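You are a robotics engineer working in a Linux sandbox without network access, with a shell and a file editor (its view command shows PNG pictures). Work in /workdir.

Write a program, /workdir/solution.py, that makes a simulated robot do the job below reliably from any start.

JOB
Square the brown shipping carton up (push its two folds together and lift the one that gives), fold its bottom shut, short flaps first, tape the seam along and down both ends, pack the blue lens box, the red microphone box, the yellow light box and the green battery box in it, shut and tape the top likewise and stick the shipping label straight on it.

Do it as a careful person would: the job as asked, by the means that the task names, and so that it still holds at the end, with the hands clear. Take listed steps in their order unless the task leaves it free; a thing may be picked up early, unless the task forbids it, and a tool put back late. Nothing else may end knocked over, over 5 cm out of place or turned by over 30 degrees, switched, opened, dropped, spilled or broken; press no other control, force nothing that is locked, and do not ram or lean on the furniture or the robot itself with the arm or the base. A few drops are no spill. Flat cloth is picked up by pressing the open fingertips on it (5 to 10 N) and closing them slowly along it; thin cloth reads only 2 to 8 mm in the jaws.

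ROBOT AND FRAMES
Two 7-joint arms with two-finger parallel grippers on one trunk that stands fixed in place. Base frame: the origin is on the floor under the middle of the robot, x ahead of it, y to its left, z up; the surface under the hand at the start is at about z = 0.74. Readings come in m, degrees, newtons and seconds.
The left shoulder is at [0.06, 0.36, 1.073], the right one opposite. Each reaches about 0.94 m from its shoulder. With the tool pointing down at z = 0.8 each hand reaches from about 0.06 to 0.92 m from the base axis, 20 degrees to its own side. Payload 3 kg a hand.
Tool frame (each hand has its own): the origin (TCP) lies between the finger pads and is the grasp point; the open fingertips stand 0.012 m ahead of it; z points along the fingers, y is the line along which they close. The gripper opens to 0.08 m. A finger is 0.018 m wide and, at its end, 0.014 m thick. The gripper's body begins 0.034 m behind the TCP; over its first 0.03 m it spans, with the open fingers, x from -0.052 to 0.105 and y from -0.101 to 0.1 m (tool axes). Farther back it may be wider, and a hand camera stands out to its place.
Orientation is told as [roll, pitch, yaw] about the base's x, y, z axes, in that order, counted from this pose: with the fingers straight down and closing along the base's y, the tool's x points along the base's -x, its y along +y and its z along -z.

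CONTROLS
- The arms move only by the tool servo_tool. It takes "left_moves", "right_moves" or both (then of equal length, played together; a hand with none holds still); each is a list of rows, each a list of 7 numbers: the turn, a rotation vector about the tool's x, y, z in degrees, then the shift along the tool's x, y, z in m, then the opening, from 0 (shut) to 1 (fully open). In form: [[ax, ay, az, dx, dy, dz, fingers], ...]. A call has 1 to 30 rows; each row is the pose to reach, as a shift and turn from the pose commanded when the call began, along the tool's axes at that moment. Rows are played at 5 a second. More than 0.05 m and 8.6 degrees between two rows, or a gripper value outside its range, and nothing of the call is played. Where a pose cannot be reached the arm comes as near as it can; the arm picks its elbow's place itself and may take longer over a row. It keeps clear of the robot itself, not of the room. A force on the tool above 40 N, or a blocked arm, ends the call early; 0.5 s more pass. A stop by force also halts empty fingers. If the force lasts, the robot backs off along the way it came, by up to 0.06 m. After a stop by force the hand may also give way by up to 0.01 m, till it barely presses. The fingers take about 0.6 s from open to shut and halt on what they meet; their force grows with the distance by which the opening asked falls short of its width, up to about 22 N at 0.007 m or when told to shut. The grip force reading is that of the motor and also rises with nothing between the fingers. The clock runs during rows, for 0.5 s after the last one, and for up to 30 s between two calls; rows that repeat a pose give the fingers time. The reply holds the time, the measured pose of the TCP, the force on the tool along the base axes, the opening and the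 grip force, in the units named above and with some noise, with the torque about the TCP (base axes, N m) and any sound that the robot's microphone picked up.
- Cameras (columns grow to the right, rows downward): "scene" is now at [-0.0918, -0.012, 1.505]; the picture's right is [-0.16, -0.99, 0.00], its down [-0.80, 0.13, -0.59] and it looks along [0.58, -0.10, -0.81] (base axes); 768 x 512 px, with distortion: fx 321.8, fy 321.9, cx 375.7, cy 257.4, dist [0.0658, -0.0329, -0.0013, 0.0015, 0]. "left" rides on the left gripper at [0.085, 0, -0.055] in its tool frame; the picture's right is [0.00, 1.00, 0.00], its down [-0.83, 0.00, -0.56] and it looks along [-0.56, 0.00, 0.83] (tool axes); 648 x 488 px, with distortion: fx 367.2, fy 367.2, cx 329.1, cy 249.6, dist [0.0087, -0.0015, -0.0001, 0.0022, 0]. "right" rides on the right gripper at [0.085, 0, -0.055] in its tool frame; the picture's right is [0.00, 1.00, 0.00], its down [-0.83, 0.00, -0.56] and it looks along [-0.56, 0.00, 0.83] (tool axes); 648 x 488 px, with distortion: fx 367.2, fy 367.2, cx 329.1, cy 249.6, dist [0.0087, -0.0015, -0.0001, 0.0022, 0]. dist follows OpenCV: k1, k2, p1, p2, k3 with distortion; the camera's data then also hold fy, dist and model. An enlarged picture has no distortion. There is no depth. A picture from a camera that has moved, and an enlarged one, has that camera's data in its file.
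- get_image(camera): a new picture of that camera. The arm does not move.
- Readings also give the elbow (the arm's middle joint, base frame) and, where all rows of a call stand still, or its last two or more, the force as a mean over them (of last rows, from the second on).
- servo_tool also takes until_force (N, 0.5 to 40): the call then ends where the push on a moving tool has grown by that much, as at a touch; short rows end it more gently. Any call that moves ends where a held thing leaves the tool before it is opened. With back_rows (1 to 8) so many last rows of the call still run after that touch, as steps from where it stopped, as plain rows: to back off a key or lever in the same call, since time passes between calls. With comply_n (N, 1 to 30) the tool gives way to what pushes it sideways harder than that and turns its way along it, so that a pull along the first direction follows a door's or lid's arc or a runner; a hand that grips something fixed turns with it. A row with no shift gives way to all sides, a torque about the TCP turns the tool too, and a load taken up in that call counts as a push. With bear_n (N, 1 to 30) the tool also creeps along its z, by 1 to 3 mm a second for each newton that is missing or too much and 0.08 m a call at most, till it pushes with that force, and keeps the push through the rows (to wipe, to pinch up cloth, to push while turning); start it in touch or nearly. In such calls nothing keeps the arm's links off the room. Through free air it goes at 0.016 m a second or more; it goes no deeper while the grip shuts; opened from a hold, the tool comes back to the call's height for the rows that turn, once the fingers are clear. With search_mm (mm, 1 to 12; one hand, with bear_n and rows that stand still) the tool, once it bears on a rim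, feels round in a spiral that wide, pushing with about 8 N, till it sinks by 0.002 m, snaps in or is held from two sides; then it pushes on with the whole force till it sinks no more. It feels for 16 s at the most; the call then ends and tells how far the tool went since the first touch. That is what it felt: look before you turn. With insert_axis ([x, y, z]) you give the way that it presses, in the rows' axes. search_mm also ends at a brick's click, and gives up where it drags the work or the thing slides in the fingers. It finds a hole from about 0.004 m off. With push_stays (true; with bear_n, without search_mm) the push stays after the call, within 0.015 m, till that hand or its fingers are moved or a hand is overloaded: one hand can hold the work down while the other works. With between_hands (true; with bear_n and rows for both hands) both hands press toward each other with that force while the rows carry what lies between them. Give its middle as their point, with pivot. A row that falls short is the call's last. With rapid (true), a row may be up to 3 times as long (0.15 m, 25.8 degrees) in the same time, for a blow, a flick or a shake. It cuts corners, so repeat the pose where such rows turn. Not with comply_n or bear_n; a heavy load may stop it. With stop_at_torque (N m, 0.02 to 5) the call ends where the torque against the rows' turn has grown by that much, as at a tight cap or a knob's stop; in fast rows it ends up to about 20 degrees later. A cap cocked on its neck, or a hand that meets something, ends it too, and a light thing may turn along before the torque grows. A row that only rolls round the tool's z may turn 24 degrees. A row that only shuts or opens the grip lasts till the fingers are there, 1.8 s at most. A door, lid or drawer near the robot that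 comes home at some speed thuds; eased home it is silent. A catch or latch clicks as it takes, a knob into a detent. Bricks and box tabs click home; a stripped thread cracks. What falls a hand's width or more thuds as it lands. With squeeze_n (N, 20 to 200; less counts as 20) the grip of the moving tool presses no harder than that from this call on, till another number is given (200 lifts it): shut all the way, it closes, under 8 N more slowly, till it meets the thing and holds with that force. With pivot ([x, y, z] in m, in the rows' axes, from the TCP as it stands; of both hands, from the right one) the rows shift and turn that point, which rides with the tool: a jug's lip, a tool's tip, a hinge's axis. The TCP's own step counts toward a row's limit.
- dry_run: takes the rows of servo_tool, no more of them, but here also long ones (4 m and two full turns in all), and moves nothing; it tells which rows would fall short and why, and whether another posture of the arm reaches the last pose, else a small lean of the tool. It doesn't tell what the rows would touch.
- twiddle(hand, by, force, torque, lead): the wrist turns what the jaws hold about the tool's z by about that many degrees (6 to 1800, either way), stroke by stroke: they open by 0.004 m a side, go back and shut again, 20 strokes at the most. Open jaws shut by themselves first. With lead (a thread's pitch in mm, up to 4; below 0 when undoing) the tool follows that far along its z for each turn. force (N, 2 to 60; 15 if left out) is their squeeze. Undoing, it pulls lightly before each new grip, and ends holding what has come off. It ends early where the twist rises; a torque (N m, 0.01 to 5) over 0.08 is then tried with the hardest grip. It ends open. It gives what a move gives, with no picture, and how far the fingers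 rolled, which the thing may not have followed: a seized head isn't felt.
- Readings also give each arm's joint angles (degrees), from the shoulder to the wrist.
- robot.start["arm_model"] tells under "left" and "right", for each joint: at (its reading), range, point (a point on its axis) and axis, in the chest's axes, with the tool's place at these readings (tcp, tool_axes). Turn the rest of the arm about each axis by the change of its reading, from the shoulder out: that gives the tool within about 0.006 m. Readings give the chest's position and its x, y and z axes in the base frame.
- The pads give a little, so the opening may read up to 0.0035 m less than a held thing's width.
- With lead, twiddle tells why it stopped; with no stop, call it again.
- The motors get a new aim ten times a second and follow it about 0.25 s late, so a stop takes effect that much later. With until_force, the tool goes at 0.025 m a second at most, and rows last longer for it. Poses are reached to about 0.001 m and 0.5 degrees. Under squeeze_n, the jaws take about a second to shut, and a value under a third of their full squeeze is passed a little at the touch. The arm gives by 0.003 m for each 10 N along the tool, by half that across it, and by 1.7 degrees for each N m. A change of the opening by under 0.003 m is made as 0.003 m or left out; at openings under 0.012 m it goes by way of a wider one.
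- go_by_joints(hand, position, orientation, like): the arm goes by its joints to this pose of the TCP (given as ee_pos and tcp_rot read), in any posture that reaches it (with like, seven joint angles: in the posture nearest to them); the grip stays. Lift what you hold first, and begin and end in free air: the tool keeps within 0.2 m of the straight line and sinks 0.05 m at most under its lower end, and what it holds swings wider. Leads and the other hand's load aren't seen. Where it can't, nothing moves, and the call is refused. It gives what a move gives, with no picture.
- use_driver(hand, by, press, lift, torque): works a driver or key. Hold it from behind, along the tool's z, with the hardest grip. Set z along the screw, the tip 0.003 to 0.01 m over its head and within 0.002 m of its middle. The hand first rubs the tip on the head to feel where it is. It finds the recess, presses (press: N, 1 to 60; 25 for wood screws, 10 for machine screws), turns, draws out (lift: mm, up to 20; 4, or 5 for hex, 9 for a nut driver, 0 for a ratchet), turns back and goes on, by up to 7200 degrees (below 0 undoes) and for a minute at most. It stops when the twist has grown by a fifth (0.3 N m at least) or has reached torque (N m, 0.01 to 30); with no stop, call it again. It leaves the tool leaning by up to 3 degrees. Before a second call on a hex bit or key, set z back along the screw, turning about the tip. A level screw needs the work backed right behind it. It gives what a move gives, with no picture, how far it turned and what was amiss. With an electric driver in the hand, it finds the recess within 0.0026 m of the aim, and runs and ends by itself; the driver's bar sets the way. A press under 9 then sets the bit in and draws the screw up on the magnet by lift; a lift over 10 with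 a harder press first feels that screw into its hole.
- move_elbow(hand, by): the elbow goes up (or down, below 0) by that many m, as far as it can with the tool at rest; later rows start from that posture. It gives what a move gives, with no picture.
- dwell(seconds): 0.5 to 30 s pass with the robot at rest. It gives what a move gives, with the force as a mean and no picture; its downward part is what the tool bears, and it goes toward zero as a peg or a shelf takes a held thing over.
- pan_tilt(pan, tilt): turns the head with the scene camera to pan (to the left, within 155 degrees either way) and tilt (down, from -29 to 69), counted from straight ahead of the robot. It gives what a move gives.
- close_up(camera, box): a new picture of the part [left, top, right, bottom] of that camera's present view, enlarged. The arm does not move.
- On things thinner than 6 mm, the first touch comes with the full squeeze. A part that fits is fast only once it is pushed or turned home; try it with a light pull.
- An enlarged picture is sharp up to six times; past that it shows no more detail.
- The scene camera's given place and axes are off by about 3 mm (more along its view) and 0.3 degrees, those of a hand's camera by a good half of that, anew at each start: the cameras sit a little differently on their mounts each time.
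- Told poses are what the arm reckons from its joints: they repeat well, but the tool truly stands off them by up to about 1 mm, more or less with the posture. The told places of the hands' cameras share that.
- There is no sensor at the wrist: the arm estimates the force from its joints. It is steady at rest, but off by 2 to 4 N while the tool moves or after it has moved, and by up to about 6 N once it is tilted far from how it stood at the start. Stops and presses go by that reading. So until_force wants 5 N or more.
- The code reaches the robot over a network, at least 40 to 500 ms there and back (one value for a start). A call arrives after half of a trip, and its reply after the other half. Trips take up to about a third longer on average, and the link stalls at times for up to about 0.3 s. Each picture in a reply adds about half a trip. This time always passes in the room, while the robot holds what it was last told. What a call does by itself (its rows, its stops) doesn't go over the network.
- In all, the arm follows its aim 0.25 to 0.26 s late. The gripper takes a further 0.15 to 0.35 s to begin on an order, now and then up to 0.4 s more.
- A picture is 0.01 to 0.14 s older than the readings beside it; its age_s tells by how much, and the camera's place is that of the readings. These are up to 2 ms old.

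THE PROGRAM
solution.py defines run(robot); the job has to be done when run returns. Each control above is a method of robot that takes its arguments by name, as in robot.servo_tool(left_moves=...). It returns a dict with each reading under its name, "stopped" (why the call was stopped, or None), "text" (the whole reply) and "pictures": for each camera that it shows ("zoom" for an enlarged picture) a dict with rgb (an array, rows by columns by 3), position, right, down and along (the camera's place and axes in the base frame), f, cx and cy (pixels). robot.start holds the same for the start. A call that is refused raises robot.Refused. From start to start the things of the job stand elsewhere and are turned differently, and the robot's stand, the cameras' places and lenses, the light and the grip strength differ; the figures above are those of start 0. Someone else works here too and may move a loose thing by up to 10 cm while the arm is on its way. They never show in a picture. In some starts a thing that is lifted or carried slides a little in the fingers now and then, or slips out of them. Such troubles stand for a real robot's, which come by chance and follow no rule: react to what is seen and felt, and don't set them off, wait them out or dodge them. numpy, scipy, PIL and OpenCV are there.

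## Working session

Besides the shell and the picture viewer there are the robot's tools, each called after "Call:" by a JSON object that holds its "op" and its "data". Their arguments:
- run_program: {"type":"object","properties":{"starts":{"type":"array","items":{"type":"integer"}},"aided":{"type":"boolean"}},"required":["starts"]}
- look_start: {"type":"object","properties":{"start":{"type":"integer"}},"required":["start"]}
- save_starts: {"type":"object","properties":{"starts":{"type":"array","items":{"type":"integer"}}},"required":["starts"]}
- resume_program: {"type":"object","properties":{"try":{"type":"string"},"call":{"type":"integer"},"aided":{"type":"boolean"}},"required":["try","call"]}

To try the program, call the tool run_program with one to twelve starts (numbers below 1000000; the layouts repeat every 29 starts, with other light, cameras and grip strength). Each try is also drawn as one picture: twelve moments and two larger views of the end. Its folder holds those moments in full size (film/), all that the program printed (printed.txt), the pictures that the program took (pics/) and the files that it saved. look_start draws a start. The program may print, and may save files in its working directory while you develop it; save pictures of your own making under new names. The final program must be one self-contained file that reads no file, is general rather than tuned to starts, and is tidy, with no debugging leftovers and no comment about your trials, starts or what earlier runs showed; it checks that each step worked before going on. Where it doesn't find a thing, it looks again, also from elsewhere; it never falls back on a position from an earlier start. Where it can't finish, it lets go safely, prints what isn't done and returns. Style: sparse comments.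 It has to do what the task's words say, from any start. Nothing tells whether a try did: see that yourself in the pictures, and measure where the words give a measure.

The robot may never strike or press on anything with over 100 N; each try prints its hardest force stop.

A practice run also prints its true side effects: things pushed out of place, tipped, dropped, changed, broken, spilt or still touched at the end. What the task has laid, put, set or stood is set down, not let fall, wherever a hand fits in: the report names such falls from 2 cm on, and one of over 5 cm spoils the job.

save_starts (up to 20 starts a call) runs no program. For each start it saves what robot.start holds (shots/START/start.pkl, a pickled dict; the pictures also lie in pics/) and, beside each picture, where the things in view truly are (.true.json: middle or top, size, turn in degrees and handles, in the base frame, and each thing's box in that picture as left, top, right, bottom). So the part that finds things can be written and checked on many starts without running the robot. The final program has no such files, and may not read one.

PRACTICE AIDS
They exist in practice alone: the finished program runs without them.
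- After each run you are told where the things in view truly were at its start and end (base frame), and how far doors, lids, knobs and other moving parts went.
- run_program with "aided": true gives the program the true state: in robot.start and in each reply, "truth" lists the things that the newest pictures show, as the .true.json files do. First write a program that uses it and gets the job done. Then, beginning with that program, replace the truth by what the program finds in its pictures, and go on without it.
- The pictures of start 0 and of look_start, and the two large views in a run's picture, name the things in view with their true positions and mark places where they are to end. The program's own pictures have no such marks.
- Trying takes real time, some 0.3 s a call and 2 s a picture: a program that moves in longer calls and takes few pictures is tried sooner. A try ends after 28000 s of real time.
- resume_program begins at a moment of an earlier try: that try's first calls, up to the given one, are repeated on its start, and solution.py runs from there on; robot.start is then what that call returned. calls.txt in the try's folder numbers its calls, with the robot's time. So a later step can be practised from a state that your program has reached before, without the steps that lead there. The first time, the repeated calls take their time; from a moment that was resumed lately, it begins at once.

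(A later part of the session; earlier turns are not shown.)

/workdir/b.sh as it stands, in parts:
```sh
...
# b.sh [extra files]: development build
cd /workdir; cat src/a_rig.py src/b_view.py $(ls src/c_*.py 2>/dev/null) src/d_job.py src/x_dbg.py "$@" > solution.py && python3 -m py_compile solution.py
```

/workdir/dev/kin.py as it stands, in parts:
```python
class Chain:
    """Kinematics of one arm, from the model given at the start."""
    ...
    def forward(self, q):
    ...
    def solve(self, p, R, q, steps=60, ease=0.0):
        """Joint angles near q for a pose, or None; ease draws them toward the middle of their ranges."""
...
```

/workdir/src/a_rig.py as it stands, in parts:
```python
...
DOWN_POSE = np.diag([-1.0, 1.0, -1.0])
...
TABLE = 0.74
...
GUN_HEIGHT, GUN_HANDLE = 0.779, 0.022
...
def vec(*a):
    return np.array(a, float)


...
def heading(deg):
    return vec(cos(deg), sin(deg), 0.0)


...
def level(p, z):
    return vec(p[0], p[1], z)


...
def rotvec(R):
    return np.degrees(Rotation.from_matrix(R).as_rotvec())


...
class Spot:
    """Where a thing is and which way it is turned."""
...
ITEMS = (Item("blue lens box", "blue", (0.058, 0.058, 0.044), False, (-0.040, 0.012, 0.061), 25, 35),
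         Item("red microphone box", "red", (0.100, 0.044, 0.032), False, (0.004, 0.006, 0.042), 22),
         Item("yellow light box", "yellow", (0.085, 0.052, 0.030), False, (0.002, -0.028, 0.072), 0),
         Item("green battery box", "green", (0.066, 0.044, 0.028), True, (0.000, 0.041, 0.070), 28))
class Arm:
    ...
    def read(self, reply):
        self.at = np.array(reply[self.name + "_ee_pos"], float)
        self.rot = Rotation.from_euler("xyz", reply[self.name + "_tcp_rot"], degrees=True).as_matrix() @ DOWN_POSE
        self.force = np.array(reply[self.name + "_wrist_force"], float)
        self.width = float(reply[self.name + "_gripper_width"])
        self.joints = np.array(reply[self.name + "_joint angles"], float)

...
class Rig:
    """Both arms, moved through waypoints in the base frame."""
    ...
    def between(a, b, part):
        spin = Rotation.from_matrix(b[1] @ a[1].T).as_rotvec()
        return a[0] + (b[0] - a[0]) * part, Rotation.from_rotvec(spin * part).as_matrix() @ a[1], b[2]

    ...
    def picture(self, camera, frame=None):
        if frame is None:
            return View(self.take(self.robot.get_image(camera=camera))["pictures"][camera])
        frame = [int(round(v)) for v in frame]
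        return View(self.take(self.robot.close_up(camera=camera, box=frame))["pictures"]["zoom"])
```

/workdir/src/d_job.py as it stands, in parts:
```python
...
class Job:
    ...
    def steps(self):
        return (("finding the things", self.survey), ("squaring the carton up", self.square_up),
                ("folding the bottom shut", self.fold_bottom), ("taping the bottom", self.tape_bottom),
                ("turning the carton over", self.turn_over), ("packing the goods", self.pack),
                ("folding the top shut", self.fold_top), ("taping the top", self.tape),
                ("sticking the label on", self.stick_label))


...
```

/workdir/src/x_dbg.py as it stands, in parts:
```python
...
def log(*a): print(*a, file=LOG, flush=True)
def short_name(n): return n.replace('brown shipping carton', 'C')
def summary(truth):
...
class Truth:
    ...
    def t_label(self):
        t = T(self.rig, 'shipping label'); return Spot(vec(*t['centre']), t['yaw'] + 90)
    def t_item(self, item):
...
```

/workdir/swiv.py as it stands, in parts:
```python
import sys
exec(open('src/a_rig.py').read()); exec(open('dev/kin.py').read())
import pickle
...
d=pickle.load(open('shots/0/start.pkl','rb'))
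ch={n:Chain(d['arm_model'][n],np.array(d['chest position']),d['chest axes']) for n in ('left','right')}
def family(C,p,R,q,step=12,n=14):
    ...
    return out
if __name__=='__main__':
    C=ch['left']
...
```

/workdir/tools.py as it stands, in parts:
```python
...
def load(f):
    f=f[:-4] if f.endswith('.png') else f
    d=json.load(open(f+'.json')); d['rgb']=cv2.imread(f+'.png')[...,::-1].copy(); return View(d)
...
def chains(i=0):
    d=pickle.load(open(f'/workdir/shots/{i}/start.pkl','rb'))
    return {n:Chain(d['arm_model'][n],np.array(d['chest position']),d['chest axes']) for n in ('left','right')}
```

```bash
cd /workdir && grep -A1 '^#' runs/041_start50/log.txt | grep -v '^--' | paste - - | awk '{printf "%s %s ", $1,$3; for(i=1;i<=NF;i++) if($i=="q"){for(j=i+1;j<=NF;j++) printf "%s",$j}; printf "\n"}' | sed 's/\]\[/] [/' | awk 'NR<=110' | cut -c1-130
```

```text
#1 __init__:297 [2,-35,1,153,1,61,2,-0.05,0.36,1.38] [32,2,5,128,0,50,37,0.14,-0.3,1.39]
#2 survey:313 [22,-33,-26,136,-4,74,-90,-0.03,0.44,1.38] [31,-36,-34,136,-9,75,-85,-0.03,-0.47,1.37]
#5 square_up:353 [34,13,-21,117,19,52,-98,0.2,0.3,1.36] [45,3,-27,131,15,43,-74,0.15,-0.32,1.38]
#9 slide_flat:334 [41,36,-18,115,20,32,-89,0.26,0.21,1.28] [49,34,-21,120,23,30,-70,0.24,-0.2,1.29]
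#10 slide_flat:335 [36,39,-13,114,17,29,-87,0.28,0.22,1.27] [47,38,-19,118,25,28,-71,0.25,-0.19,1.28]
#11 slide_flat:336 [40,34,-13,125,19,23,-79,0.26,0.22,1.29] [47,35,-17,123,23,25,-77,0.24,-0.2,1.29]
#12 slide_flat:337 [42,30,-15,126,17,26,-78,0.24,0.22,1.31] [49,31,-20,125,22,28,-77,0.23,-0.21,1.3]
#13 square_up:353 [33,1,-18,132,14,45,-86,0.14,0.33,1.39] [43,1,-25,133,14,44,-81,0.14,-0.33,1.39]
#17 square_up:361 [34,28,-16,132,20,23,-90,0.25,0.26,1.32] [48,29,-26,130,11,27,-74,0.23,-0.22,1.31]
#18 square_up:362 [32,32,-13,130,22,19,-91,0.27,0.25,1.3] [46,34,-23,129,14,24,-76,0.25,-0.21,1.29]
#19 square_up:363 [35,33,-15,130,23,20,-90,0.27,0.24,1.29] [47,34,-24,128,13,25,-74,0.25,-0.21,1.29]
#20 square_up:364 [36,30,-17,130,21,22,-88,0.26,0.25,1.31] [47,34,-24,128,13,25,-74,0.25,-0.2,1.29]
#21 square_up:365 [38,24,-19,132,17,26,-86,0.23,0.26,1.33] [47,34,-24,128,13,25,-74,0.25,-0.2,1.29]
#22 square_up:366 [33,13,-16,134,25,32,-95,0.2,0.3,1.36] [32,15,-13,134,25,30,-91,0.2,-0.29,1.36]
#23 stand_up:378 [19,10,-12,131,62,55,-129,0.19,0.33,1.37] [18,8,-9,133,65,52,-128,0.18,-0.33,1.37]
#24 stand_up:379 [8,26,-13,126,86,92,-152,0.27,0.35,1.32] [8,24,-11,129,89,90,-152,0.26,-0.35,1.33]
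#25 stand_up:380 [7,28,-13,124,84,100,-62,0.28,0.35,1.31] [7,26,-11,126,86,97,-63,0.27,-0.35,1.32]
#26 stand_up:381 [12,50,-8,90,74,109,-54,0.35,0.31,1.21] [16,22,0,144,127,81,-78,0.25,-0.31,1.34]
#27 stand_up:383 [10,55,-8,86,72,111,-55,0.36,0.32,1.19] [14,25,-1,144,125,84,-81,0.26,-0.31,1.32]
#28 stand_up:384 [5,59,-8,78,70,115,-53,0.37,0.34,1.17] [10,23,-5,150,118,88,-83,0.26,-0.33,1.33]
#29 stand_up:385 [5,37,-10,84,75,122,-37,0.32,0.35,1.28] [11,-21,-3,159,112,69,-52,0.02,-0.37,1.4]
#30 look:306 [20,-26,0,143,18,49,-53,0.0,0.38,1.39] [14,14,-2,94,20,78,-110,0.21,-0.32,1.36]
#34 fold_bottom:407 [22,35,0,81,0,64,-42,0.29,0.27,1.28] [29,-12,12,146,3,46,-78,0.06,-0.34,1.4]
#35 fold_bottom:410 [25,35,0,94,0,51,-39,0.29,0.25,1.29] [6,7,32,140,-6,34,-72,0.16,-0.3,1.38]
#36 fold_bottom:411 [25,36,0,92,0,52,-40,0.29,0.25,1.28] [6,5,33,142,-5,34,-73,0.15,-0.3,1.38]
#37 fold_bottom:412 [15,43,8,76,15,81,-46,0.32,0.28,1.25] [20,4,11,147,-57,4,-28,0.15,-0.31,1.38]
#38 fold_bottom:413 [21,30,4,75,-2,76,-40,0.27,0.28,1.31] [40,-17,0,135,0,62,-76,0.05,-0.37,1.4]
#39 look:306 [20,-26,0,143,18,49,-54,0.0,0.38,1.39] [27,13,-16,96,23,78,-111,0.2,-0.31,1.36]
#43 fold_bottom:415 [22,-3,6,141,18,31,-49,0.12,0.33,1.39] [32,17,-11,110,22,57,-108,0.21,-0.28,1.35]
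#44 fold_bottom:416 [22,11,15,132,76,14,-99,0.18,0.29,1.37] [29,22,-5,110,47,60,-122,0.24,-0.27,1.33]
#45 leave_flaps:423 [23,0,10,139,45,21,-69,0.13,0.32,1.39] [30,17,-7,109,37,62,-115,0.21,-0.28,1.35]
#46 look:306 [14,-27,6,144,21,49,-55,-0.01,0.37,1.39] [24,14,-13,95,23,78,-111,0.21,-0.31,1.36]
#50 take_by_walls:479 [37,11,-10,142,119,33,-147,0.18,0.29,1.37] [18,35,-9,102,55,74,-138,0.3,-0.29,1.28]
#51 take_by_walls:480 [41,13,-12,139,119,32,-145,0.18,0.28,1.36] [20,34,-8,103,56,72,-138,0.29,-0.29,1.29]
#52 take_by_walls:481 [41,14,-12,137,119,31,-144,0.19,0.27,1.36] [20,34,-7,104,56,71,-137,0.29,-0.29,1.29]
#53 carry_to:487 [33,20,-16,126,80,53,-135,0.23,0.28,1.34] [23,20,-5,126,78,49,-134,0.23,-0.29,1.34]
#54 carry_to:488 [32,22,-16,125,82,53,-137,0.24,0.28,1.34] [22,22,-4,125,79,49,-136,0.24,-0.29,1.34]
#55 carry_to:489 [31,22,-16,126,81,54,-138,0.24,0.28,1.34] [21,22,-5,126,78,50,-136,0.24,-0.3,1.34]
#56 carry_to:490 [30,1,-20,128,56,58,-114,0.14,0.34,1.39] [19,1,-8,128,56,57,-114,0.14,-0.34,1.39]
#57 look:306 [30,-6,-17,122,21,61,-87,0.11,0.36,1.4] [19,-6,-6,121,22,62,-86,0.11,-0.35,1.39]
#61 take_gun:513 [29,-6,-17,122,20,61,-86,0.11,0.36,1.4] [10,11,-3,127,1,42,7,0.2,-0.34,1.37]
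#64 take_gun:515 [29,-6,-17,122,20,61,-86,0.11,0.36,1.4] [12,23,-5,128,4,29,5,0.26,-0.33,1.33]
#65 take_gun:516 [29,-6,-17,122,20,61,-86,0.11,0.36,1.4] [11,30,-4,127,5,23,4,0.29,-0.32,1.3]
#66 take_gun:517 [29,-6,-17,122,20,61,-86,0.11,0.36,1.4] [11,30,-4,127,5,24,4,0.29,-0.32,1.31]
#67 take_gun:518 [29,-6,-17,122,20,61,-86,0.11,0.36,1.4] [11,26,-5,128,4,27,4,0.27,-0.32,1.32]
#68 take_gun:519 [29,-6,-17,122,20,61,-86,0.11,0.36,1.4] [12,0,-6,118,0,63,7,0.14,-0.35,1.39]
#69 tape:551 [15,-20,11,141,-7,40,31,0.03,0.35,1.4] [9,43,8,65,89,74,88,0.33,-0.31,1.25]
#70 tape:552 [17,3,24,130,-25,34,60,0.14,0.3,1.39] [9,43,8,65,89,74,89,0.33,-0.31,1.25]
#71 hold_down:531 [18,9,22,131,-34,28,67,0.17,0.29,1.37] [9,43,8,65,89,74,89,0.33,-0.31,1.25]
#72 hold_down:532 [18,10,21,131,-36,27,69,0.18,0.29,1.37] [9,43,8,65,89,74,89,0.33,-0.31,1.25]
#73 hold_down:537 [18,11,21,131,-37,27,69,0.18,0.29,1.37] [9,43,8,65,89,74,89,0.33,-0.31,1.25]
#74 hold_down:537 [18,11,21,131,-37,27,70,0.18,0.29,1.37] [9,43,8,65,89,74,89,0.33,-0.31,1.25]
#75 tape:555 [18,11,21,131,-37,27,70,0.18,0.29,1.37] [8,52,10,68,90,74,76,0.36,-0.31,1.2]
#76 tape:556 [18,11,21,131,-37,27,70,0.18,0.29,1.37] [8,48,8,74,92,75,72,0.35,-0.31,1.22]
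#77 tape:557 [18,11,21,131,-37,27,70,0.18,0.29,1.37] [7,37,10,85,93,74,67,0.31,-0.31,1.28]
#78 tape:558 [18,11,21,131,-37,27,70,0.18,0.29,1.37] [6,21,12,108,98,73,50,0.24,-0.32,1.34]
#79 tape:559 [27,9,-5,126,52,44,-107,0.18,0.31,1.37] [6,21,12,108,98,73,50,0.24,-0.32,1.34]
#80 hold_down:531 [28,13,-4,125,55,40,-109,0.2,0.3,1.36] [6,21,12,108,98,73,50,0.24,-0.32,1.34]
#81 hold_down:532 [27,14,-3,125,56,40,-110,0.2,0.29,1.36] [6,21,12,108,98,73,50,0.24,-0.32,1.34]
#82 hold_down:537 [27,14,-3,125,56,40,-110,0.2,0.29,1.36] [6,21,12,108,98,73,50,0.24,-0.32,1.34]
#83 tape:562 [27,14,-3,125,56,40,-110,0.2,0.29,1.36] [12,-17,19,156,117,75,-5,0.04,-0.34,1.4]
#84 tape:563 [27,14,-3,125,56,40,-110,0.2,0.29,1.36] [13,-7,22,162,123,79,-32,0.09,-0.32,1.4]
#85 tape:565 [27,14,-3,125,56,40,-110,0.2,0.29,1.36] [12,-8,20,157,118,77,-11,0.09,-0.33,1.4]
#86 tape:568 [27,14,-3,125,56,40,-110,0.2,0.29,1.36] [13,-23,16,151,113,72,24,0.01,-0.35,1.4]
#87 tape:569 [22,-6,-9,122,21,62,-87,0.11,0.35,1.4] [13,-23,16,151,113,72,24,0.01,-0.35,1.4]
#88 return_gun:523 [22,-6,-9,121,21,62,-87,0.11,0.35,1.4] [0,26,6,127,-6,27,12,0.27,-0.35,1.32]
#89 return_gun:524 [22,-6,-9,121,21,62,-87,0.11,0.35,1.4] [1,30,5,128,-8,22,13,0.29,-0.35,1.31]
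#90 return_gun:525 [22,-6,-9,121,21,62,-87,0.11,0.35,1.4] [1,30,5,128,-8,21,13,0.29,-0.35,1.31]
#91 return_gun:526 [22,-6,-9,121,21,62,-87,0.11,0.35,1.4] [-2,2,8,122,-1,55,8,0.15,-0.35,1.39]
#92 look:306 [22,-6,-9,121,21,62,-87,0.11,0.35,1.4] [5,-5,8,121,23,62,-88,0.11,-0.34,1.4]
#96 take_by_walls:479 [20,21,-8,127,77,52,-138,0.24,0.3,1.34] [6,21,9,127,74,47,-136,0.25,-0.33,1.34]
#97 take_by_walls:480 [22,21,-6,126,78,51,-137,0.24,0.3,1.34] [8,22,10,126,75,45,-135,0.25,-0.32,1.34]
#98 take_by_walls:481 [22,22,-6,125,79,50,-136,0.24,0.29,1.34] [8,22,11,125,75,44,-134,0.25,-0.32,1.33]
#99 turn_over:496 [22,13,-6,127,72,52,-127,0.2,0.31,1.36] [8,13,10,126,70,48,-126,0.21,-0.32,1.36]
#100 turn_over:497 [11,28,-6,124,97,89,-152,0.28,0.33,1.32] [-4,28,13,124,94,81,-152,0.28,-0.36,1.31]
#101 turn_over:498 [7,27,-1,124,96,88,28,0.28,0.33,1.32] [-7,28,16,124,92,80,28,0.28,-0.36,1.31]
#102 turn_over:499 [15,16,-3,127,84,64,41,0.22,0.32,1.35] [0,17,14,127,82,59,41,0.23,-0.34,1.35]
#103 turn_over:500 [15,33,-3,122,91,64,28,0.29,0.3,1.29] [1,34,14,121,86,56,28,0.3,-0.34,1.29]
#104 turn_over:501 [15,36,-3,120,92,64,26,0.3,0.3,1.28] [1,37,13,120,86,55,26,0.31,-0.34,1.27]
#105 turn_over:502 [12,28,-5,125,86,67,30,0.28,0.32,1.31] [-2,29,12,125,82,60,31,0.28,-0.35,1.31]
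#106 turn_over:503 [12,0,-5,129,50,57,-24,0.14,0.35,1.39] [-4,0,12,129,50,56,-23,0.14,-0.35,1.39]
#107 look:306 [14,-1,-1,128,25,52,-92,0.13,0.34,1.39] [0,-1,14,127,25,51,-92,0.13,-0.34,1.39]
#111 spread_flaps:429 [21,9,5,123,26,42,-82,0.18,0.3,1.37] [8,10,20,122,22,41,-78,0.19,-0.31,1.37]
#112 spread_flaps:430 [24,17,4,125,32,32,-89,0.21,0.29,1.35] [8,19,20,124,22,30,-82,0.23,-0.31,1.35]
#113 spread_flaps:431 [17,18,4,130,37,30,-101,0.23,0.3,1.35] [1,20,20,130,27,27,-94,0.24,-0.33,1.34]
#114 spread_flaps:432 [20,8,3,126,28,41,-87,0.18,0.31,1.37] [4,9,21,126,24,40,-83,0.18,-0.32,1.37]
#115 look:306 [14,-2,-1,128,25,51,-92,0.13,0.34,1.39] [-2,-1,16,128,26,51,-92,0.13,-0.34,1.39]
#119 take_item:594 [3,23,-4,123,3,9,-180,0.26,0.36,1.33] [-2,-1,16,128,25,51,-92,0.13,-0.34,1.39]
#121 take_item:596 [1,34,-2,121,2,0,-180,0.3,0.36,1.29] [-2,-1,16,128,25,51,-92,0.13,-0.34,1.39]
#122 take_item:597 [0,40,-1,119,1,-4,-179,0.32,0.36,1.27] [-2,-1,16,128,25,51,-92,0.13,-0.34,1.39]
#123 take_item:598 [0,39,-1,119,1,-4,-179,0.32,0.36,1.27] [-2,-1,16,128,25,51,-92,0.13,-0.34,1.39]
#124 take_item:599 [2,14,-3,122,0,19,-178,0.22,0.36,1.36] [-2,-1,16,128,25,51,-92,0.13,-0.34,1.39]
#125 put_in:610 [51,26,-14,95,-14,76,-47,0.21,0.21,1.32] [-2,-1,16,128,25,51,-92,0.13,-0.34,1.39]
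#126 put_in:611 [25,27,18,94,-26,79,-39,0.24,0.25,1.32] [-2,-1,16,128,25,51,-92,0.13,-0.34,1.39]
#127 put_in:612 [26,37,15,98,-31,67,-33,0.28,0.23,1.28] [-2,-1,16,128,25,51,-92,0.13,-0.34,1.39]
#128 put_in:613 [23,56,20,75,-16,94,-52,0.33,0.22,1.18] [-2,-1,16,128,25,51,-92,0.13,-0.34,1.39]
#129 put_in:614 [23,56,20,75,-16,94,-52,0.33,0.22,1.18] [-2,-1,16,128,25,51,-92,0.13,-0.34,1.39]
#130 put_in:615 [25,27,17,95,-26,79,-39,0.24,0.25,1.32] [-2,-1,16,128,25,51,-92,0.13,-0.34,1.39]
#131 take_item:594 [-9,22,13,125,-24,12,-158,0.26,0.37,1.33] [-2,-1,16,128,25,51,-92,0.13,-0.34,1.39]
#133 take_item:596 [-1,33,4,122,-31,3,-151,0.3,0.36,1.29] [-2,-1,16,128,25,51,-92,0.13,-0.34,1.39]
#134 take_item:597 [2,39,0,120,-32,-1,-149,0.32,0.35,1.27] [-2,-1,16,128,25,51,-92,0.13,-0.34,1.39]
#135 take_item:598 [2,39,0,120,-32,-1,-149,0.32,0.35,1.27] [-2,-1,16,128,25,51,-92,0.13,-0.34,1.39]
#136 take_item:599 [-16,14,22,125,-15,21,-165,0.21,0.37,1.36] [-2,-1,16,128,25,51,-92,0.13,-0.34,1.39]
#137 put_in:610 [25,26,17,95,-24,76,-40,0.24,0.25,1.32] [-2,-1,16,128,25,51,-92,0.13,-0.34,1.39]
#138 put_in:611 [23,27,20,95,-26,77,-39,0.24,0.25,1.32] [-2,-1,16,128,25,51,-92,0.13,-0.34,1.39]
#139 put_in:612 [24,37,17,98,-31,64,-33,0.28,0.23,1.28] [-2,-1,16,128,25,51,-92,0.13,-0.34,1.39]
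#140 put_in:613 [25,45,15,96,-33,59,-30,0.3,0.22,1.24] [-2,-1,16,128,25,51,-92,0.13,-0.34,1.39]
#141 put_in:614 [25,45,15,96,-33,59,-30,0.3,0.22,1.24] [-2,-1,16,128,25,51,-92,0.13,-0.34,1.39]
#142 put_in:615 [23,26,19,95,-26,77,-39,0.24,0.25,1.32] [-2,-1,16,128,25,51,-92,0.13,-0.34,1.39]
#143 take_item:594 [-2,11,-1,134,0,35,-1,0.2,0.36,1.37] [-2,-1,16,128,25,51,-92,0.13,-0.34,1.39]
```

```bash
cd /workdir && cat > virt.py <<'E'
"""virt.py LAYOUT [run] : kinematic dry run of the job"""
import sys, json, glob, pickle, re
for f in ('src/a_rig.py','src/b_view.py','src/d_job.py'): exec(compile(open(f).read(),f,'exec'))
if 'Chain' not in globals(): exec(open('dev/kin.py').read())
np.set_printoptions(precision=3, suppress=True, linewidth=200)
def segd(a,b,c,d,n=9):
    t=np.linspace(0,1,n)[:,None]; return np.linalg.norm((a+(b-a)*t)[:,None]-(c+(d-c)*t)[None],axis=2).min()
def caps(C,q,side):
    at,R,p,s=C.forward(q); W=p[5]; ax=s[5]*side*-1
    fore=-s[4]*np.sign((W-p[3])@-s[4])
    e5=W-0.384*fore
    return dict(elbow=(p[2],p[3],.06),fore=(e5,W-.2*fore,.055),fore2=(W-.2*fore+.03*ax,W+.08*ax,.045),wrist=(W+.07*ax,W,.05),j7=(at-.26*R[:,2],at-.11*R[:,2],.048),
                hand=(at-.067*R[:,2]-.075*R[:,1],at-.067*R[:,2]+.075*R[:,1],.03),cam=(at-.065*R[:,2],at-.065*R[:,2]+.09*R[:,0],.02))
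def gap(ch,q):
    A,B=caps(ch['left'],q['left'],1),caps(ch['right'],q['right'],-1)
    return min((segd(a[0],a[1],b[0],b[1])-a[2]-b[2],i+'-'+j) for i,a in A.items() for j,b in B.items())
class Virt:
    def __init__(s,i):
        d=s.d=pickle.load(open(f'shots/{i}/start.pkl','rb')); s.start=d
        s.ch={n:Chain(d['arm_model'][n],np.array(d['chest position']),d['chest axes']) for n in ('left','right')}
        s.q={n:np.array(d[n+'_joint angles'],float) for n in s.ch}; s.cmd={n:s.ch[n].forward(s.q[n])[:2] for n in s.ch}; s.w={n:.08 for n in s.ch}
        s.start=dict(d,**s.reply()); s.rec=[]
    def where(s):
        f=sys._getframe(1)
        while f and not isinstance(f.f_locals.get('self'),Job): f=f.f_back
        g=f.f_back; 
        return '%s:%d'%(f.f_code.co_name,f.f_lineno)
    def reply(s):
        r={'text':'heard: rip, snap','stopped':None,'pictures':{}}
        for n in s.ch:
            p,R=s.cmd[n]; r[n+'_ee_pos']=p; r[n+'_tcp_rot']=Rotation.from_matrix(R@DOWN_POSE).as_euler('xyz',degrees=True); r[n+'_wrist_force']=[0,0,0]
            r[n+'_gripper_width']=s.w[n]; r[n+'_joint angles']=s.q[n]; r[n+'_elbow']=s.ch[n].forward(s.q[n])[2][3]
        return r
    def track(s,n,p,R):
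        C=s.ch[n]; q=s.q[n].copy()
        for i in range(40):
            at,rot,pts,sp=C.forward(q); e=np.concatenate([p-at,WROT*np.radians(rotvec(R@rot.T))])
            if np.linalg.norm(e)<2e-4: break
            J=np.vstack([np.cross(sp,at-pts).T,WROT*sp.T]); dq=J.T@np.linalg.solve(J@J.T+DAMP*np.eye(6),e)
            q=np.clip(q+np.degrees(dq)*min(1,.2/np.abs(dq).max()),C.low+1,C.high-1)
        jump=np.abs(q-s.q[n]).max(); s.q[n]=q; return np.linalg.norm(e),jump
    def servo_tool(s,left_moves=None,right_moves=None,**k):
        mv={n:m for n,m in (('left',left_moves),('right',right_moves)) if m}; base=dict(s.cmd); worst={n:(999,0) for n in s.ch}; g=(9,''); err=0; jump=0
        for i in range(len(next(iter(mv.values())))):
            for n,m in mv.items():
                p,R=base[n]; r=np.array(m[i]); new=(p+R@r[3:6],R@Rotation.from_rotvec(np.radians(r[:3])).as_matrix())
                assert np.linalg.norm(new[0]-s.cmd[n][0])<.0501 and np.linalg.norm(rotvec(new[1]@s.cmd[n][1].T))<8.61
                s.cmd[n]=new; s.w[n]=r[6]*.08; e,j=s.track(n,*new); err=max(err,e); jump=max(jump,j)
                C=s.ch[n]; mm=np.minimum(s.q[n]-C.low,C.high-s.q[n]); worst[n]=min(worst[n],(mm.min(),mm.argmin()+1))
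            if i%2==0 or i==len(m)-1: g=min(g,gap(s.ch,s.q))
        s.rec.append(dict(at=s.where(),q={n:s.q[n].copy() for n in s.q},worst=worst,gap=g,err=err,jump=jump,cmd=dict(s.cmd)))
        return s.reply()
    def go_by_joints(s,hand,position,orientation,like):
        p=np.array(position); R=Rotation.from_euler('xyz',orientation,degrees=True).as_matrix()@DOWN_POSE; C=s.ch[hand]; q0=s.q[hand].copy(); p0=s.cmd[hand][0]
        s.q[hand]=np.array(like,float); e,_=s.track(hand,p,R); s.cmd[hand]=(p,R); q1=s.q[hand].copy(); g=(9,''); wander=0
        for t in np.linspace(0,1,9):
            q=q0+(q1-q0)*t; wander=max(wander,np.linalg.norm(C.forward(q)[0]-(p0+(p-p0)*t))); g=min(g,gap(s.ch,dict(s.q,**{hand:q})))
        s.rec.append(dict(at=s.where()+' J%s %.3f'%(hand[0],wander),q={n:s.q[n].copy() for n in s.q},worst={n:(999,0) for n in s.ch},gap=g,err=e,jump=0,cmd=dict(s.cmd)))
        return s.reply()
WROT,DAMP=.3,1e-4
def things(i):
    d=json.load(open(glob.glob(f'shots/{i}/pics/*scene.true.json')[0])); d=d if isinstance(d,list) else d['things']; return {t['name']:t for t in d}
class Ideal:
    def __init__(s,rig): s.rig=rig
    def survey(s):
        T=things(LAY); t=T['shipping label']; lab=Spot(vec(*t['centre']),t['yaw']+90)
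        def rel(dx,dy,z,yaw=0): return Spot(level(lab.at+dx*lab.ahead+dy*lab.left,z),lab.yaw+yaw)
        t=T.get('brown shipping carton',dict(centre=[.41,-.01,0],yaw=-92)); y=t['yaw']+90
        goods={it.name:rel(*a) for it,a in zip(ITEMS,((.008,.784,.766,4),(-.018,.696,.76,-2),(-.125,.786,.759,3),(-.142,.696,.758,-5)))}
        return lab,rel(-.0935,.106,GUN_HEIGHT),Spot(level(t['centre'],TABLE)-.08*heading(y+90),y),goods
    def backstop(s,b): return b.at[0]+BACK
    def flat(s,g): return g
    def carton(s,g): return g
    gun=label=flat
    def item(s,i,g): return g
Eyes=Ideal; BACK=.18
def simulate(i,back=.18):
    global LAY,BACK; LAY,BACK=i,back; v=Virt(i); job=Job(v)
    for name,step in job.steps(): step()
    return v.rec
def show(r): return '%-28s L%s R%s m L%d/q%d R%d/q%d gap %.3f %s jump %d err %.4f'%(r['at'],np.round(r['q']['left']).astype(int).tolist(),np.round(r['q']['right']).astype(int).tolist(),*r['worst']['left'],*r['worst']['right'],*r['gap'],r['jump'],r['err'])
if __name__=='__main__':
    for r in simulate(int(sys.argv[1]),float(sys.argv[2]) if len(sys.argv)>2 else .18): print(show(r).replace(', ',','))
E
time python3 virt.py 21 .2 > v/t.txt; awk 'NR%6==0' v/t.txt | cut -c1-150; grep -n fold_top v/t.txt | cut -c1-170
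```

```text
slide_flat:68                L[48,31,-21,126,24,27,-82] R[31,29,-3,126,3,26,-64] m L48/q4 R48/q4 gap 0.039 fore2-fore2 jump 2 err 0.0000
square_up:96                 L[46,26,-26,132,24,27,-90] R[28,31,-7,128,-10,24,-58] m L42/q4 R45/q4 gap 0.152 fore2-fore2 jump 0 err 0.0001
stand_up:114                 L[15,56,-14,86,76,114,-56] R[-13,28,24,143,119,75,-86] m L43/q2 R31/q4 gap 0.262 hand-hand jump 1 err 0.0001
fold_bottom:142              L[32,37,-9,92,7,52,-43] R[-40,21,77,141,-33,39,-54] m L62/q2 R33/q4 gap 0.062 fore2-j7 jump 1 err 0.0001
leave_flaps:154              L[33,0,0,138,44,21,-69] R[2,18,23,109,27,58,-109] m L36/q4 R63/q4 gap 0.074 fore2-fore2 jump 9 err 0.0000
carry_to:219                 L[47,25,-31,125,86,58,-137] R[-7,24,27,126,70,39,-133] m L48/q4 R48/q4 gap 0.231 hand-hand jump 0 err 0.0000
take_gun:246                 L[19,-6,-7,121,21,62,-87] R[-17,25,22,127,-18,31,20] m L999/q0 R46/q4 gap 0.393 hand-fore2 jump 4 err 0.0000
tape:283                     L[2,3,38,130,-27,35,60] R[-9,48,40,66,68,63,90] m L35/q4 R999/q0 gap 0.186 hand-hand jump 7 err 0.0000
tape:286                     L[5,14,33,131,-44,28,75] R[-9,58,38,69,69,62,78] m L999/q0 R30/q7 gap 0.181 j7-hand jump 1 err 0.0002
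hold_down:263                L[15,14,9,126,54,37,-109] R[-26,29,51,108,86,60,49] m L48/q4 R999/q0 gap 0.111 fore2-hand jump 0 err 0.0000
tape:296                     L[15,15,10,126,54,37,-110] R[-33,-18,65,158,124,88,-7] m L999/q0 R11/q4 gap 0.132 wrist-hand jump 2 err 0.0001
return_gun:257               L[10,-6,2,121,22,62,-88] R[-62,7,70,122,-8,56,13] m L999/q0 R47/q4 gap 0.354 fore2-fore2 jump 6 err 0.0000
turn_over:227                L[15,13,3,127,71,50,-127] R[23,13,-5,127,73,51,-127] m L46/q4 R47/q4 gap 0.231 hand-hand jump 1 err 0.0000
turn_over:233                L[5,28,3,125,84,63,30] R[12,28,-3,125,86,65,30] m L49/q4 R49/q4 gap 0.219 cam-cam jump 1 err 0.0000
spread_flaps:163             L[12,8,11,126,26,41,-86] R[20,9,4,125,27,41,-86] m L44/q4 R45/q4 gap 0.104 fore2-fore2 jump 3 err 0.0000
take_item:330                L[-5,15,3,121,-4,19,-175] R[15,-1,-1,127,25,51,-91] m L33/q6 R999/q0 gap 0.403 fore2-fore2 jump 4 err 0.0000
put_in:346                   L[9,31,37,94,-36,83,-33] R[15,-1,-1,127,25,51,-91] m L39/q2 R999/q0 gap 0.034 j7-fore2 jump 4 err 0.0001
put_in:341                   L[10,30,36,94,-33,80,-35] R[15,-1,-1,127,25,51,-91] m L51/q4 R999/q0 gap 0.040 j7-fore2 jump 13 err 0.0001
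take_item:327                L[-18,23,14,132,-13,26,9] R[15,-1,-1,127,25,51,-91] m L41/q4 R999/q0 gap 0.434 fore2-fore2 jump 5 err 0.0000
put_in:344                   L[8,42,31,105,-31,41,-34] R[15,-1,-1,127,25,51,-91] m L56/q2 R999/q0 gap 0.106 j7-j7 jump 0 err 0.0001
take_item:329                L[-9,32,22,125,-62,46,-33] R[15,-1,-1,127,25,51,-91] m L48/q4 R999/q0 gap 0.311 j7-hand jump 0 err 0.0000
put_in:346                   L[6,29,39,97,-38,84,-34] R[15,-1,-1,127,25,51,-91] m L55/q2 R999/q0 gap 0.048 j7-fore2 jump 1 err 0.0001
fold_top:185                 L[22,5,20,128,-8,43,47] R[22,36,11,79,-4,71,-147] m L43/q4 R50/q2 gap -0.016 j7-fore2 jump 13 err 0.0001
fold_top:191                 L[-5,22,18,128,70,46,-137] R[17,22,9,122,73,39,-126] m L43/q4 R999/q0 gap 0.115 fore2-wrist jump 12 err 0.0001
take_gun:246                 L[8,-1,5,128,25,52,-93] R[15,23,-8,128,6,29,3] m L999/q0 R45/q4 gap 0.350 fore2-fore2 jump 4 err 0.0000
tape:283                     L[-5,16,44,130,-49,31,78] R[10,47,5,69,93,76,81] m L29/q4 R999/q0 gap 0.180 j7-fore jump 10 err 0.0001
tape:286                     L[3,27,34,127,-66,28,92] R[10,60,6,65,94,77,71] m L999/q0 R39/q7 gap 0.181 j7-hand jump 1 err 0.0002
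hold_down:263                L[-43,56,63,127,-38,21,-51] R[9,28,9,108,100,75,42] m L42/q2 R999/q0 gap 0.135 j7-hand jump 0 err 0.0000
tape:296                     L[-42,57,62,126,-39,20,-51] R[14,8,15,154,118,80,-25] m L999/q0 R16/q4 gap 0.153 hand-hand jump 2 err 0.0000
return_gun:257               L[-75,42,95,127,-29,53,-54] R[-3,2,9,122,0,56,8] m L999/q0 R45/q4 gap 0.377 j7-fore2 jump 5 err 0.0000
stick_label:362              L[18,-1,-5,128,25,52,-92] R[10,26,-12,124,-108,28,24] m L999/q0 R49/q4 gap 0.420 hand-j7 jump 0 err 0.0000
stick_label:375              L[18,-1,-5,128,25,52,-92] R[16,19,18,114,-8,48,-52] m L999/q0 R45/q4 gap 0.087 fore2-j7 jump 11 err 0.0001
stick_label:378              L[18,-1,-5,128,25,52,-92] R[17,26,16,115,-11,40,-50] m L999/q0 R58/q4 gap 0.172 j7-j7 jump 0 err 0.0000
135:fold_top:181                 L[22,2,22,131,-1,47,44] R[23,40,9,73,-7,67,-147] m L32/q4 R52/q4 gap 0.006 j7-fore2 jump 12 err 0.0000
136:fold_top:182                 L[22,11,21,134,-6,36,48] R[23,45,9,76,-7,59,-147] m L40/q4 R53/q2 gap 0.007 j7-fore2 jump 2 err 0.0000
137:fold_top:184                 L[40,22,-3,131,-54,15,88] R[21,55,13,67,0,78,-150] m L30/q7 R44/q2 gap -0.007 j7-fore2 jump 7 err 0.0002
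138:fold_top:185                 L[22,5,20,128,-8,43,47] R[22,36,11,79,-4,71,-147] m L43/q4 R50/q2 gap -0.016 j7-fore2 jump 13 err 0.0001
139:fold_top:187                 L[19,16,11,119,6,42,-64] R[10,2,2,130,40,49,-105] m L32/q4 R44/q4 gap 0.010 j7-fore2 jump 11 err 0.0000
140:fold_top:188                 L[20,26,11,120,5,30,-64] R[10,2,2,130,40,49,-105] m L53/q4 R999/q0 gap 0.173 fore2-fore2 jump 1 err 0.0001
141:fold_top:189                 L[20,26,11,120,5,30,-64] R[9,21,5,127,74,49,-138] m L999/q0 R43/q4 gap 0.177 j7-hand jump 9 err 0.0000
142:fold_top:189                 L[20,26,11,120,5,30,-64] R[17,22,9,122,73,39,-126] m L999/q0 R46/q4 gap 0.073 j7-hand jump 3 err 0.0001
143:fold_top:190                 L[18,15,11,121,6,40,-66] R[17,22,9,122,73,39,-126] m L52/q4 R999/q0 gap 0.082 j7-hand jump 3 err 0.0000
144:fold_top:191                 L[-5,22,18,128,70,46,-137] R[17,22,9,122,73,39,-126] m L43/q4 R999/q0 gap 0.115 fore2-wrist jump 12 err 0.0001
145:fold_top:191                 L[4,23,22,123,68,35,-124] R[17,22,9,122,73,39,-126] m L45/q4 R999/q0 gap 0.125 hand-hand jump 3 err 0.0001
146:fold_top:192                 L[8,27,21,121,64,30,-120] R[21,26,9,120,69,33,-122] m L50/q4 R52/q4 gap 0.062 fore2-fore2 jump 2 err 0.0001src/a_rig.py:202: UserWarning: Gimbal lock detected. Setting third angle to zero since it is not possible to uniquely determine all angles.
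  reply = self.take(self.robot.servo_tool(**moves, **options))

real	0m2.401s
user	0m2.433s
sys	0m0.040s
```

```bash
cd /workdir && cat > fitns.py <<'E'
exec(open('swiv.py').read().split("if __name__")[0])
import re
def pairs(run):
    L=open(f'runs/{run}/log.txt').read().split('\n'); out=[]; prev=None
    for i,l in enumerate(L):
        if l.startswith('   q'):
            a=[np.array(eval(x)) [:7] for x in re.findall(r'\[.*?\]',l)]; h=L[i-1].split()
            if prev: 
                for k,n in enumerate(('left','right')):
                    if np.abs(a[k]-prev[0][k]).max()>2: out.append((h[0],h[2],n,prev[0][k],a[k],float(h[1][:-1])-prev[1]))
            prev=(a,float(h[1][:-1]))
    return out
def predict(n,q0,q1,W=np.ones(7)):
    C=ch[n]; a=C.forward(q0)[:2]+(0,); b=C.forward(q1)[:2]+(0,); q=q0.astype(float)
    for t in np.linspace(0,1,25)[1:]:
        p,R,_=Rig.between(a,b,t)
        for i in range(4):
            at,rot,pts,sp=C.forward(q); e=np.concatenate([p-at,.3*np.radians(rotvec(R@rot.T))]); J=np.vstack([np.cross(sp,at-pts).T,.3*sp.T])
            q=q+np.degrees((W[:,None]*J.T)@np.linalg.solve(J@(W[:,None]*J.T)+1e-5*np.eye(6),e))
    at,rot,pts,sp=C.forward(q1); v=np.linalg.svd(np.vstack([np.cross(sp,at-pts).T,sp.T]))[2][-1]
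    v*=np.sign(v[2]); return q,v
for run in ('041_start34',):
    for h,w,n,q0,q1,dt in pairs(run):
        q,v=predict(n,q0,q1); d=(q1-q)@v
        if abs(d)>3: print(h,w,n[0],q0.astype(int),q1.astype(int),'dev %.0f'%d,'dt',dt,np.round(v,1))
E
python3 fitns.py | cut -c1-190 | head -70
```

```text
#22 square_up:366 r [ 28  36 -13 121  -2  27 -70] [ 10  19   3 127  16  33 -91] dev 3 dt 2.0 [-0.6  0.   0.6  0.  -0.4 -0.1  0.2]
#23 stand_up:378 r [ 10  19   3 127  16  33 -91] [  -5    8    9  133   59   54 -129] dev -3 dt 3.0 [-0.7  0.   0.7  0.  -0.1 -0.1  0. ]
#24 stand_up:379 l [  23   10  -10  131   66   51 -127] [  12   25  -11  128   91   89 -152] dev -4 dt 3.0 [-0.7 -0.1  0.7 -0.  -0.2 -0.2 -0. ]
#35 fold_bottom:410 r [  8 -18  29 150  12  46 -89] [-113   -2  148  145    2   32  -82] dev 164 dt 6.0 [-0.7  0.   0.7  0.  -0.1 -0.   0. ]
#37 fold_bottom:412 r [-113    0  148  147    1   32  -81] [-48  -5  82 157  -9  -4 -72] dev 53 dt 3.0 [ 0.  -0.   0.1  0.   0.8 -0.  -0.6]
#38 fold_bottom:413 r [-48  -5  82 157  -9  -4 -72] [  1 -26  32 139  15  64 -92] dev 3 dt 2.0 [-0.7 -0.2  0.6 -0.   0.3  0.1 -0.3]
#50 take_by_walls:479 l [ 15 -23  10 141  22  48 -51] [  39   12   -9  139  122   30 -147] dev -12 dt 3.0 [-0.7 -0.   0.7 -0.   0.  -0.1 -0.1]
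#61 take_gun:513 r [-19  -8  27 122  26  64 -94] [-22  20  25 116 -12  46  10] dev 10 dt 4.0 [-0.6  0.1  0.7 -0.  -0.3  0.   0.2]
#69 tape:551 l [ 30  -4 -13 120  21  60 -83] [ 19 -16  12 137 -10  41  38] dev -3 dt 5.0 [-0.7 -0.   0.6  0.   0.3 -0.  -0.2]
#80 tape:559 l [ 25  15  18 125 -37  30  72] [  20   11    6  124   50   40 -103] dev -112 dt 4.0 [-0.7  0.   0.7  0.  -0.2 -0.1  0.1]
#89 return_gun:523 r [-27 -38  45 156 118  96  32] [-35  40  37 114 -38  39  27] dev 21 dt 6.0 [-0.5  0.2  0.5 -0.1 -0.5  0.2  0.3]
#94 look:308 r [ -54  -13   59  121   34   68 -100] [ 37  -8 -27 122  18  62 -89] dev -126 dt 3.0 [-0.7  0.1  0.7 -0.   0.1  0.  -0.1]
#98 take_by_walls:479 l [ 16  -4   0 120  22  60 -84] [  18   22    0  125   78   48 -136] dev -7 dt 3.0 [-0.7 -0.   0.7  0.  -0.2 -0.2  0. ]
#98 take_by_walls:479 r [ 37  -8 -27 122  18  62 -89] [  35   22  -27  127   79   60 -140] dev -4 dt 3.0 [-0.6 -0.1  0.7  0.  -0.2 -0.2  0. ]
#108 turn_over:503 l [  8  29   5 124  87  60  31] [  7   1   4 129  51  54 -21] dev 3 dt 4.0 [-0.7  0.   0.7  0.  -0.  -0.   0. ]
#108 turn_over:503 r [ 23  30 -21 125  87  75  29] [ 24   0 -21 129  48  60 -27] dev 7 dt 4.0 [-0.7  0.   0.7 -0.   0.   0.  -0. ]
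#113 spread_flaps:429 r [ 26  -2 -16 128  24  53 -95] [ 39   8 -16 125  30  44 -88] dev -9 dt 2.0 [-0.7 -0.   0.7  0.  -0.1 -0.   0.1]
#115 spread_flaps:431 l [ 17  21  14 121  24  31 -80] [ 12  20  13 127  31  28 -93] dev -3 dt 3.0 [-0.6  0.   0.6  0.  -0.4 -0.1  0.3]
#121 take_item:594 l [  9   0   8 126  25  50 -88] [   0   29    1  112  -11   14 -164] dev -6 dt 4.0 [-0.5  0.   0.4 -0.  -0.6  0.   0.5]
#128 put_in:611 l [ 45  31  -4  87 -17  80 -43] [ 36  31   9  87 -22  82 -40] dev 17 dt 1.0 [-0.6  0.1  0.7 -0.  -0.3  0.1  0.2]
#133 take_item:594 l [ 35  31  10  87 -23  82 -39] [  -4   30   12  113  -25   18 -154] dev -13 dt 3.0 [-0.5  0.1  0.5 -0.  -0.6  0.1  0.4]
#145 take_item:594 l [ 35  31   9  87 -21  79 -40] [  -3   18    6  124   -3   39 -173] dev -11 dt 4.0 [-0.6  0.   0.7 -0.  -0.3  0.   0.2]
#147 take_item:596 l [  -3   18    6  124   -3   39 -173] [  -1   27    3  124   -3   29 -173] dev -3 dt 1.0 [-0.6  0.   0.5 -0.  -0.5  0.   0.4]
#151 put_in:610 l [  -4    9    7  122   -1   49 -174] [ 32  25   9  98  -5  58 -48] dev -4 dt 3.0 [-0.6  0.   0.7 -0.  -0.3  0.   0.2]
#152 put_in:611 l [ 32  25   9  98  -5  58 -48] [ -1  35  50  96 -29  63 -33] dev 59 dt 2.0 [-0.4  0.3  0.6 -0.  -0.5  0.2  0.3]
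#157 take_item:594 l [ -1  35  49  96 -29  63 -33] [-18  26  38 118 -51  62 -43] dev 4 dt 3.0 [-0.6  0.2  0.7 -0.  -0.3  0.2  0.2]
#173 fold_top:450 l [-48   0  65 126  25  50 -88] [-54 -41  92 124  47  64  10] dev -18 dt 4.0 [-0.   0.6  0.2  0.1 -0.6 -0.4  0.3]
#173 fold_top:450 r [ 28  -2 -18 129  24  53 -95] [  19   36   11   80   -7   65 -150] dev 26 dt 4.0 [-0.5  0.1  0.7 -0.  -0.4  0.   0.2]
```

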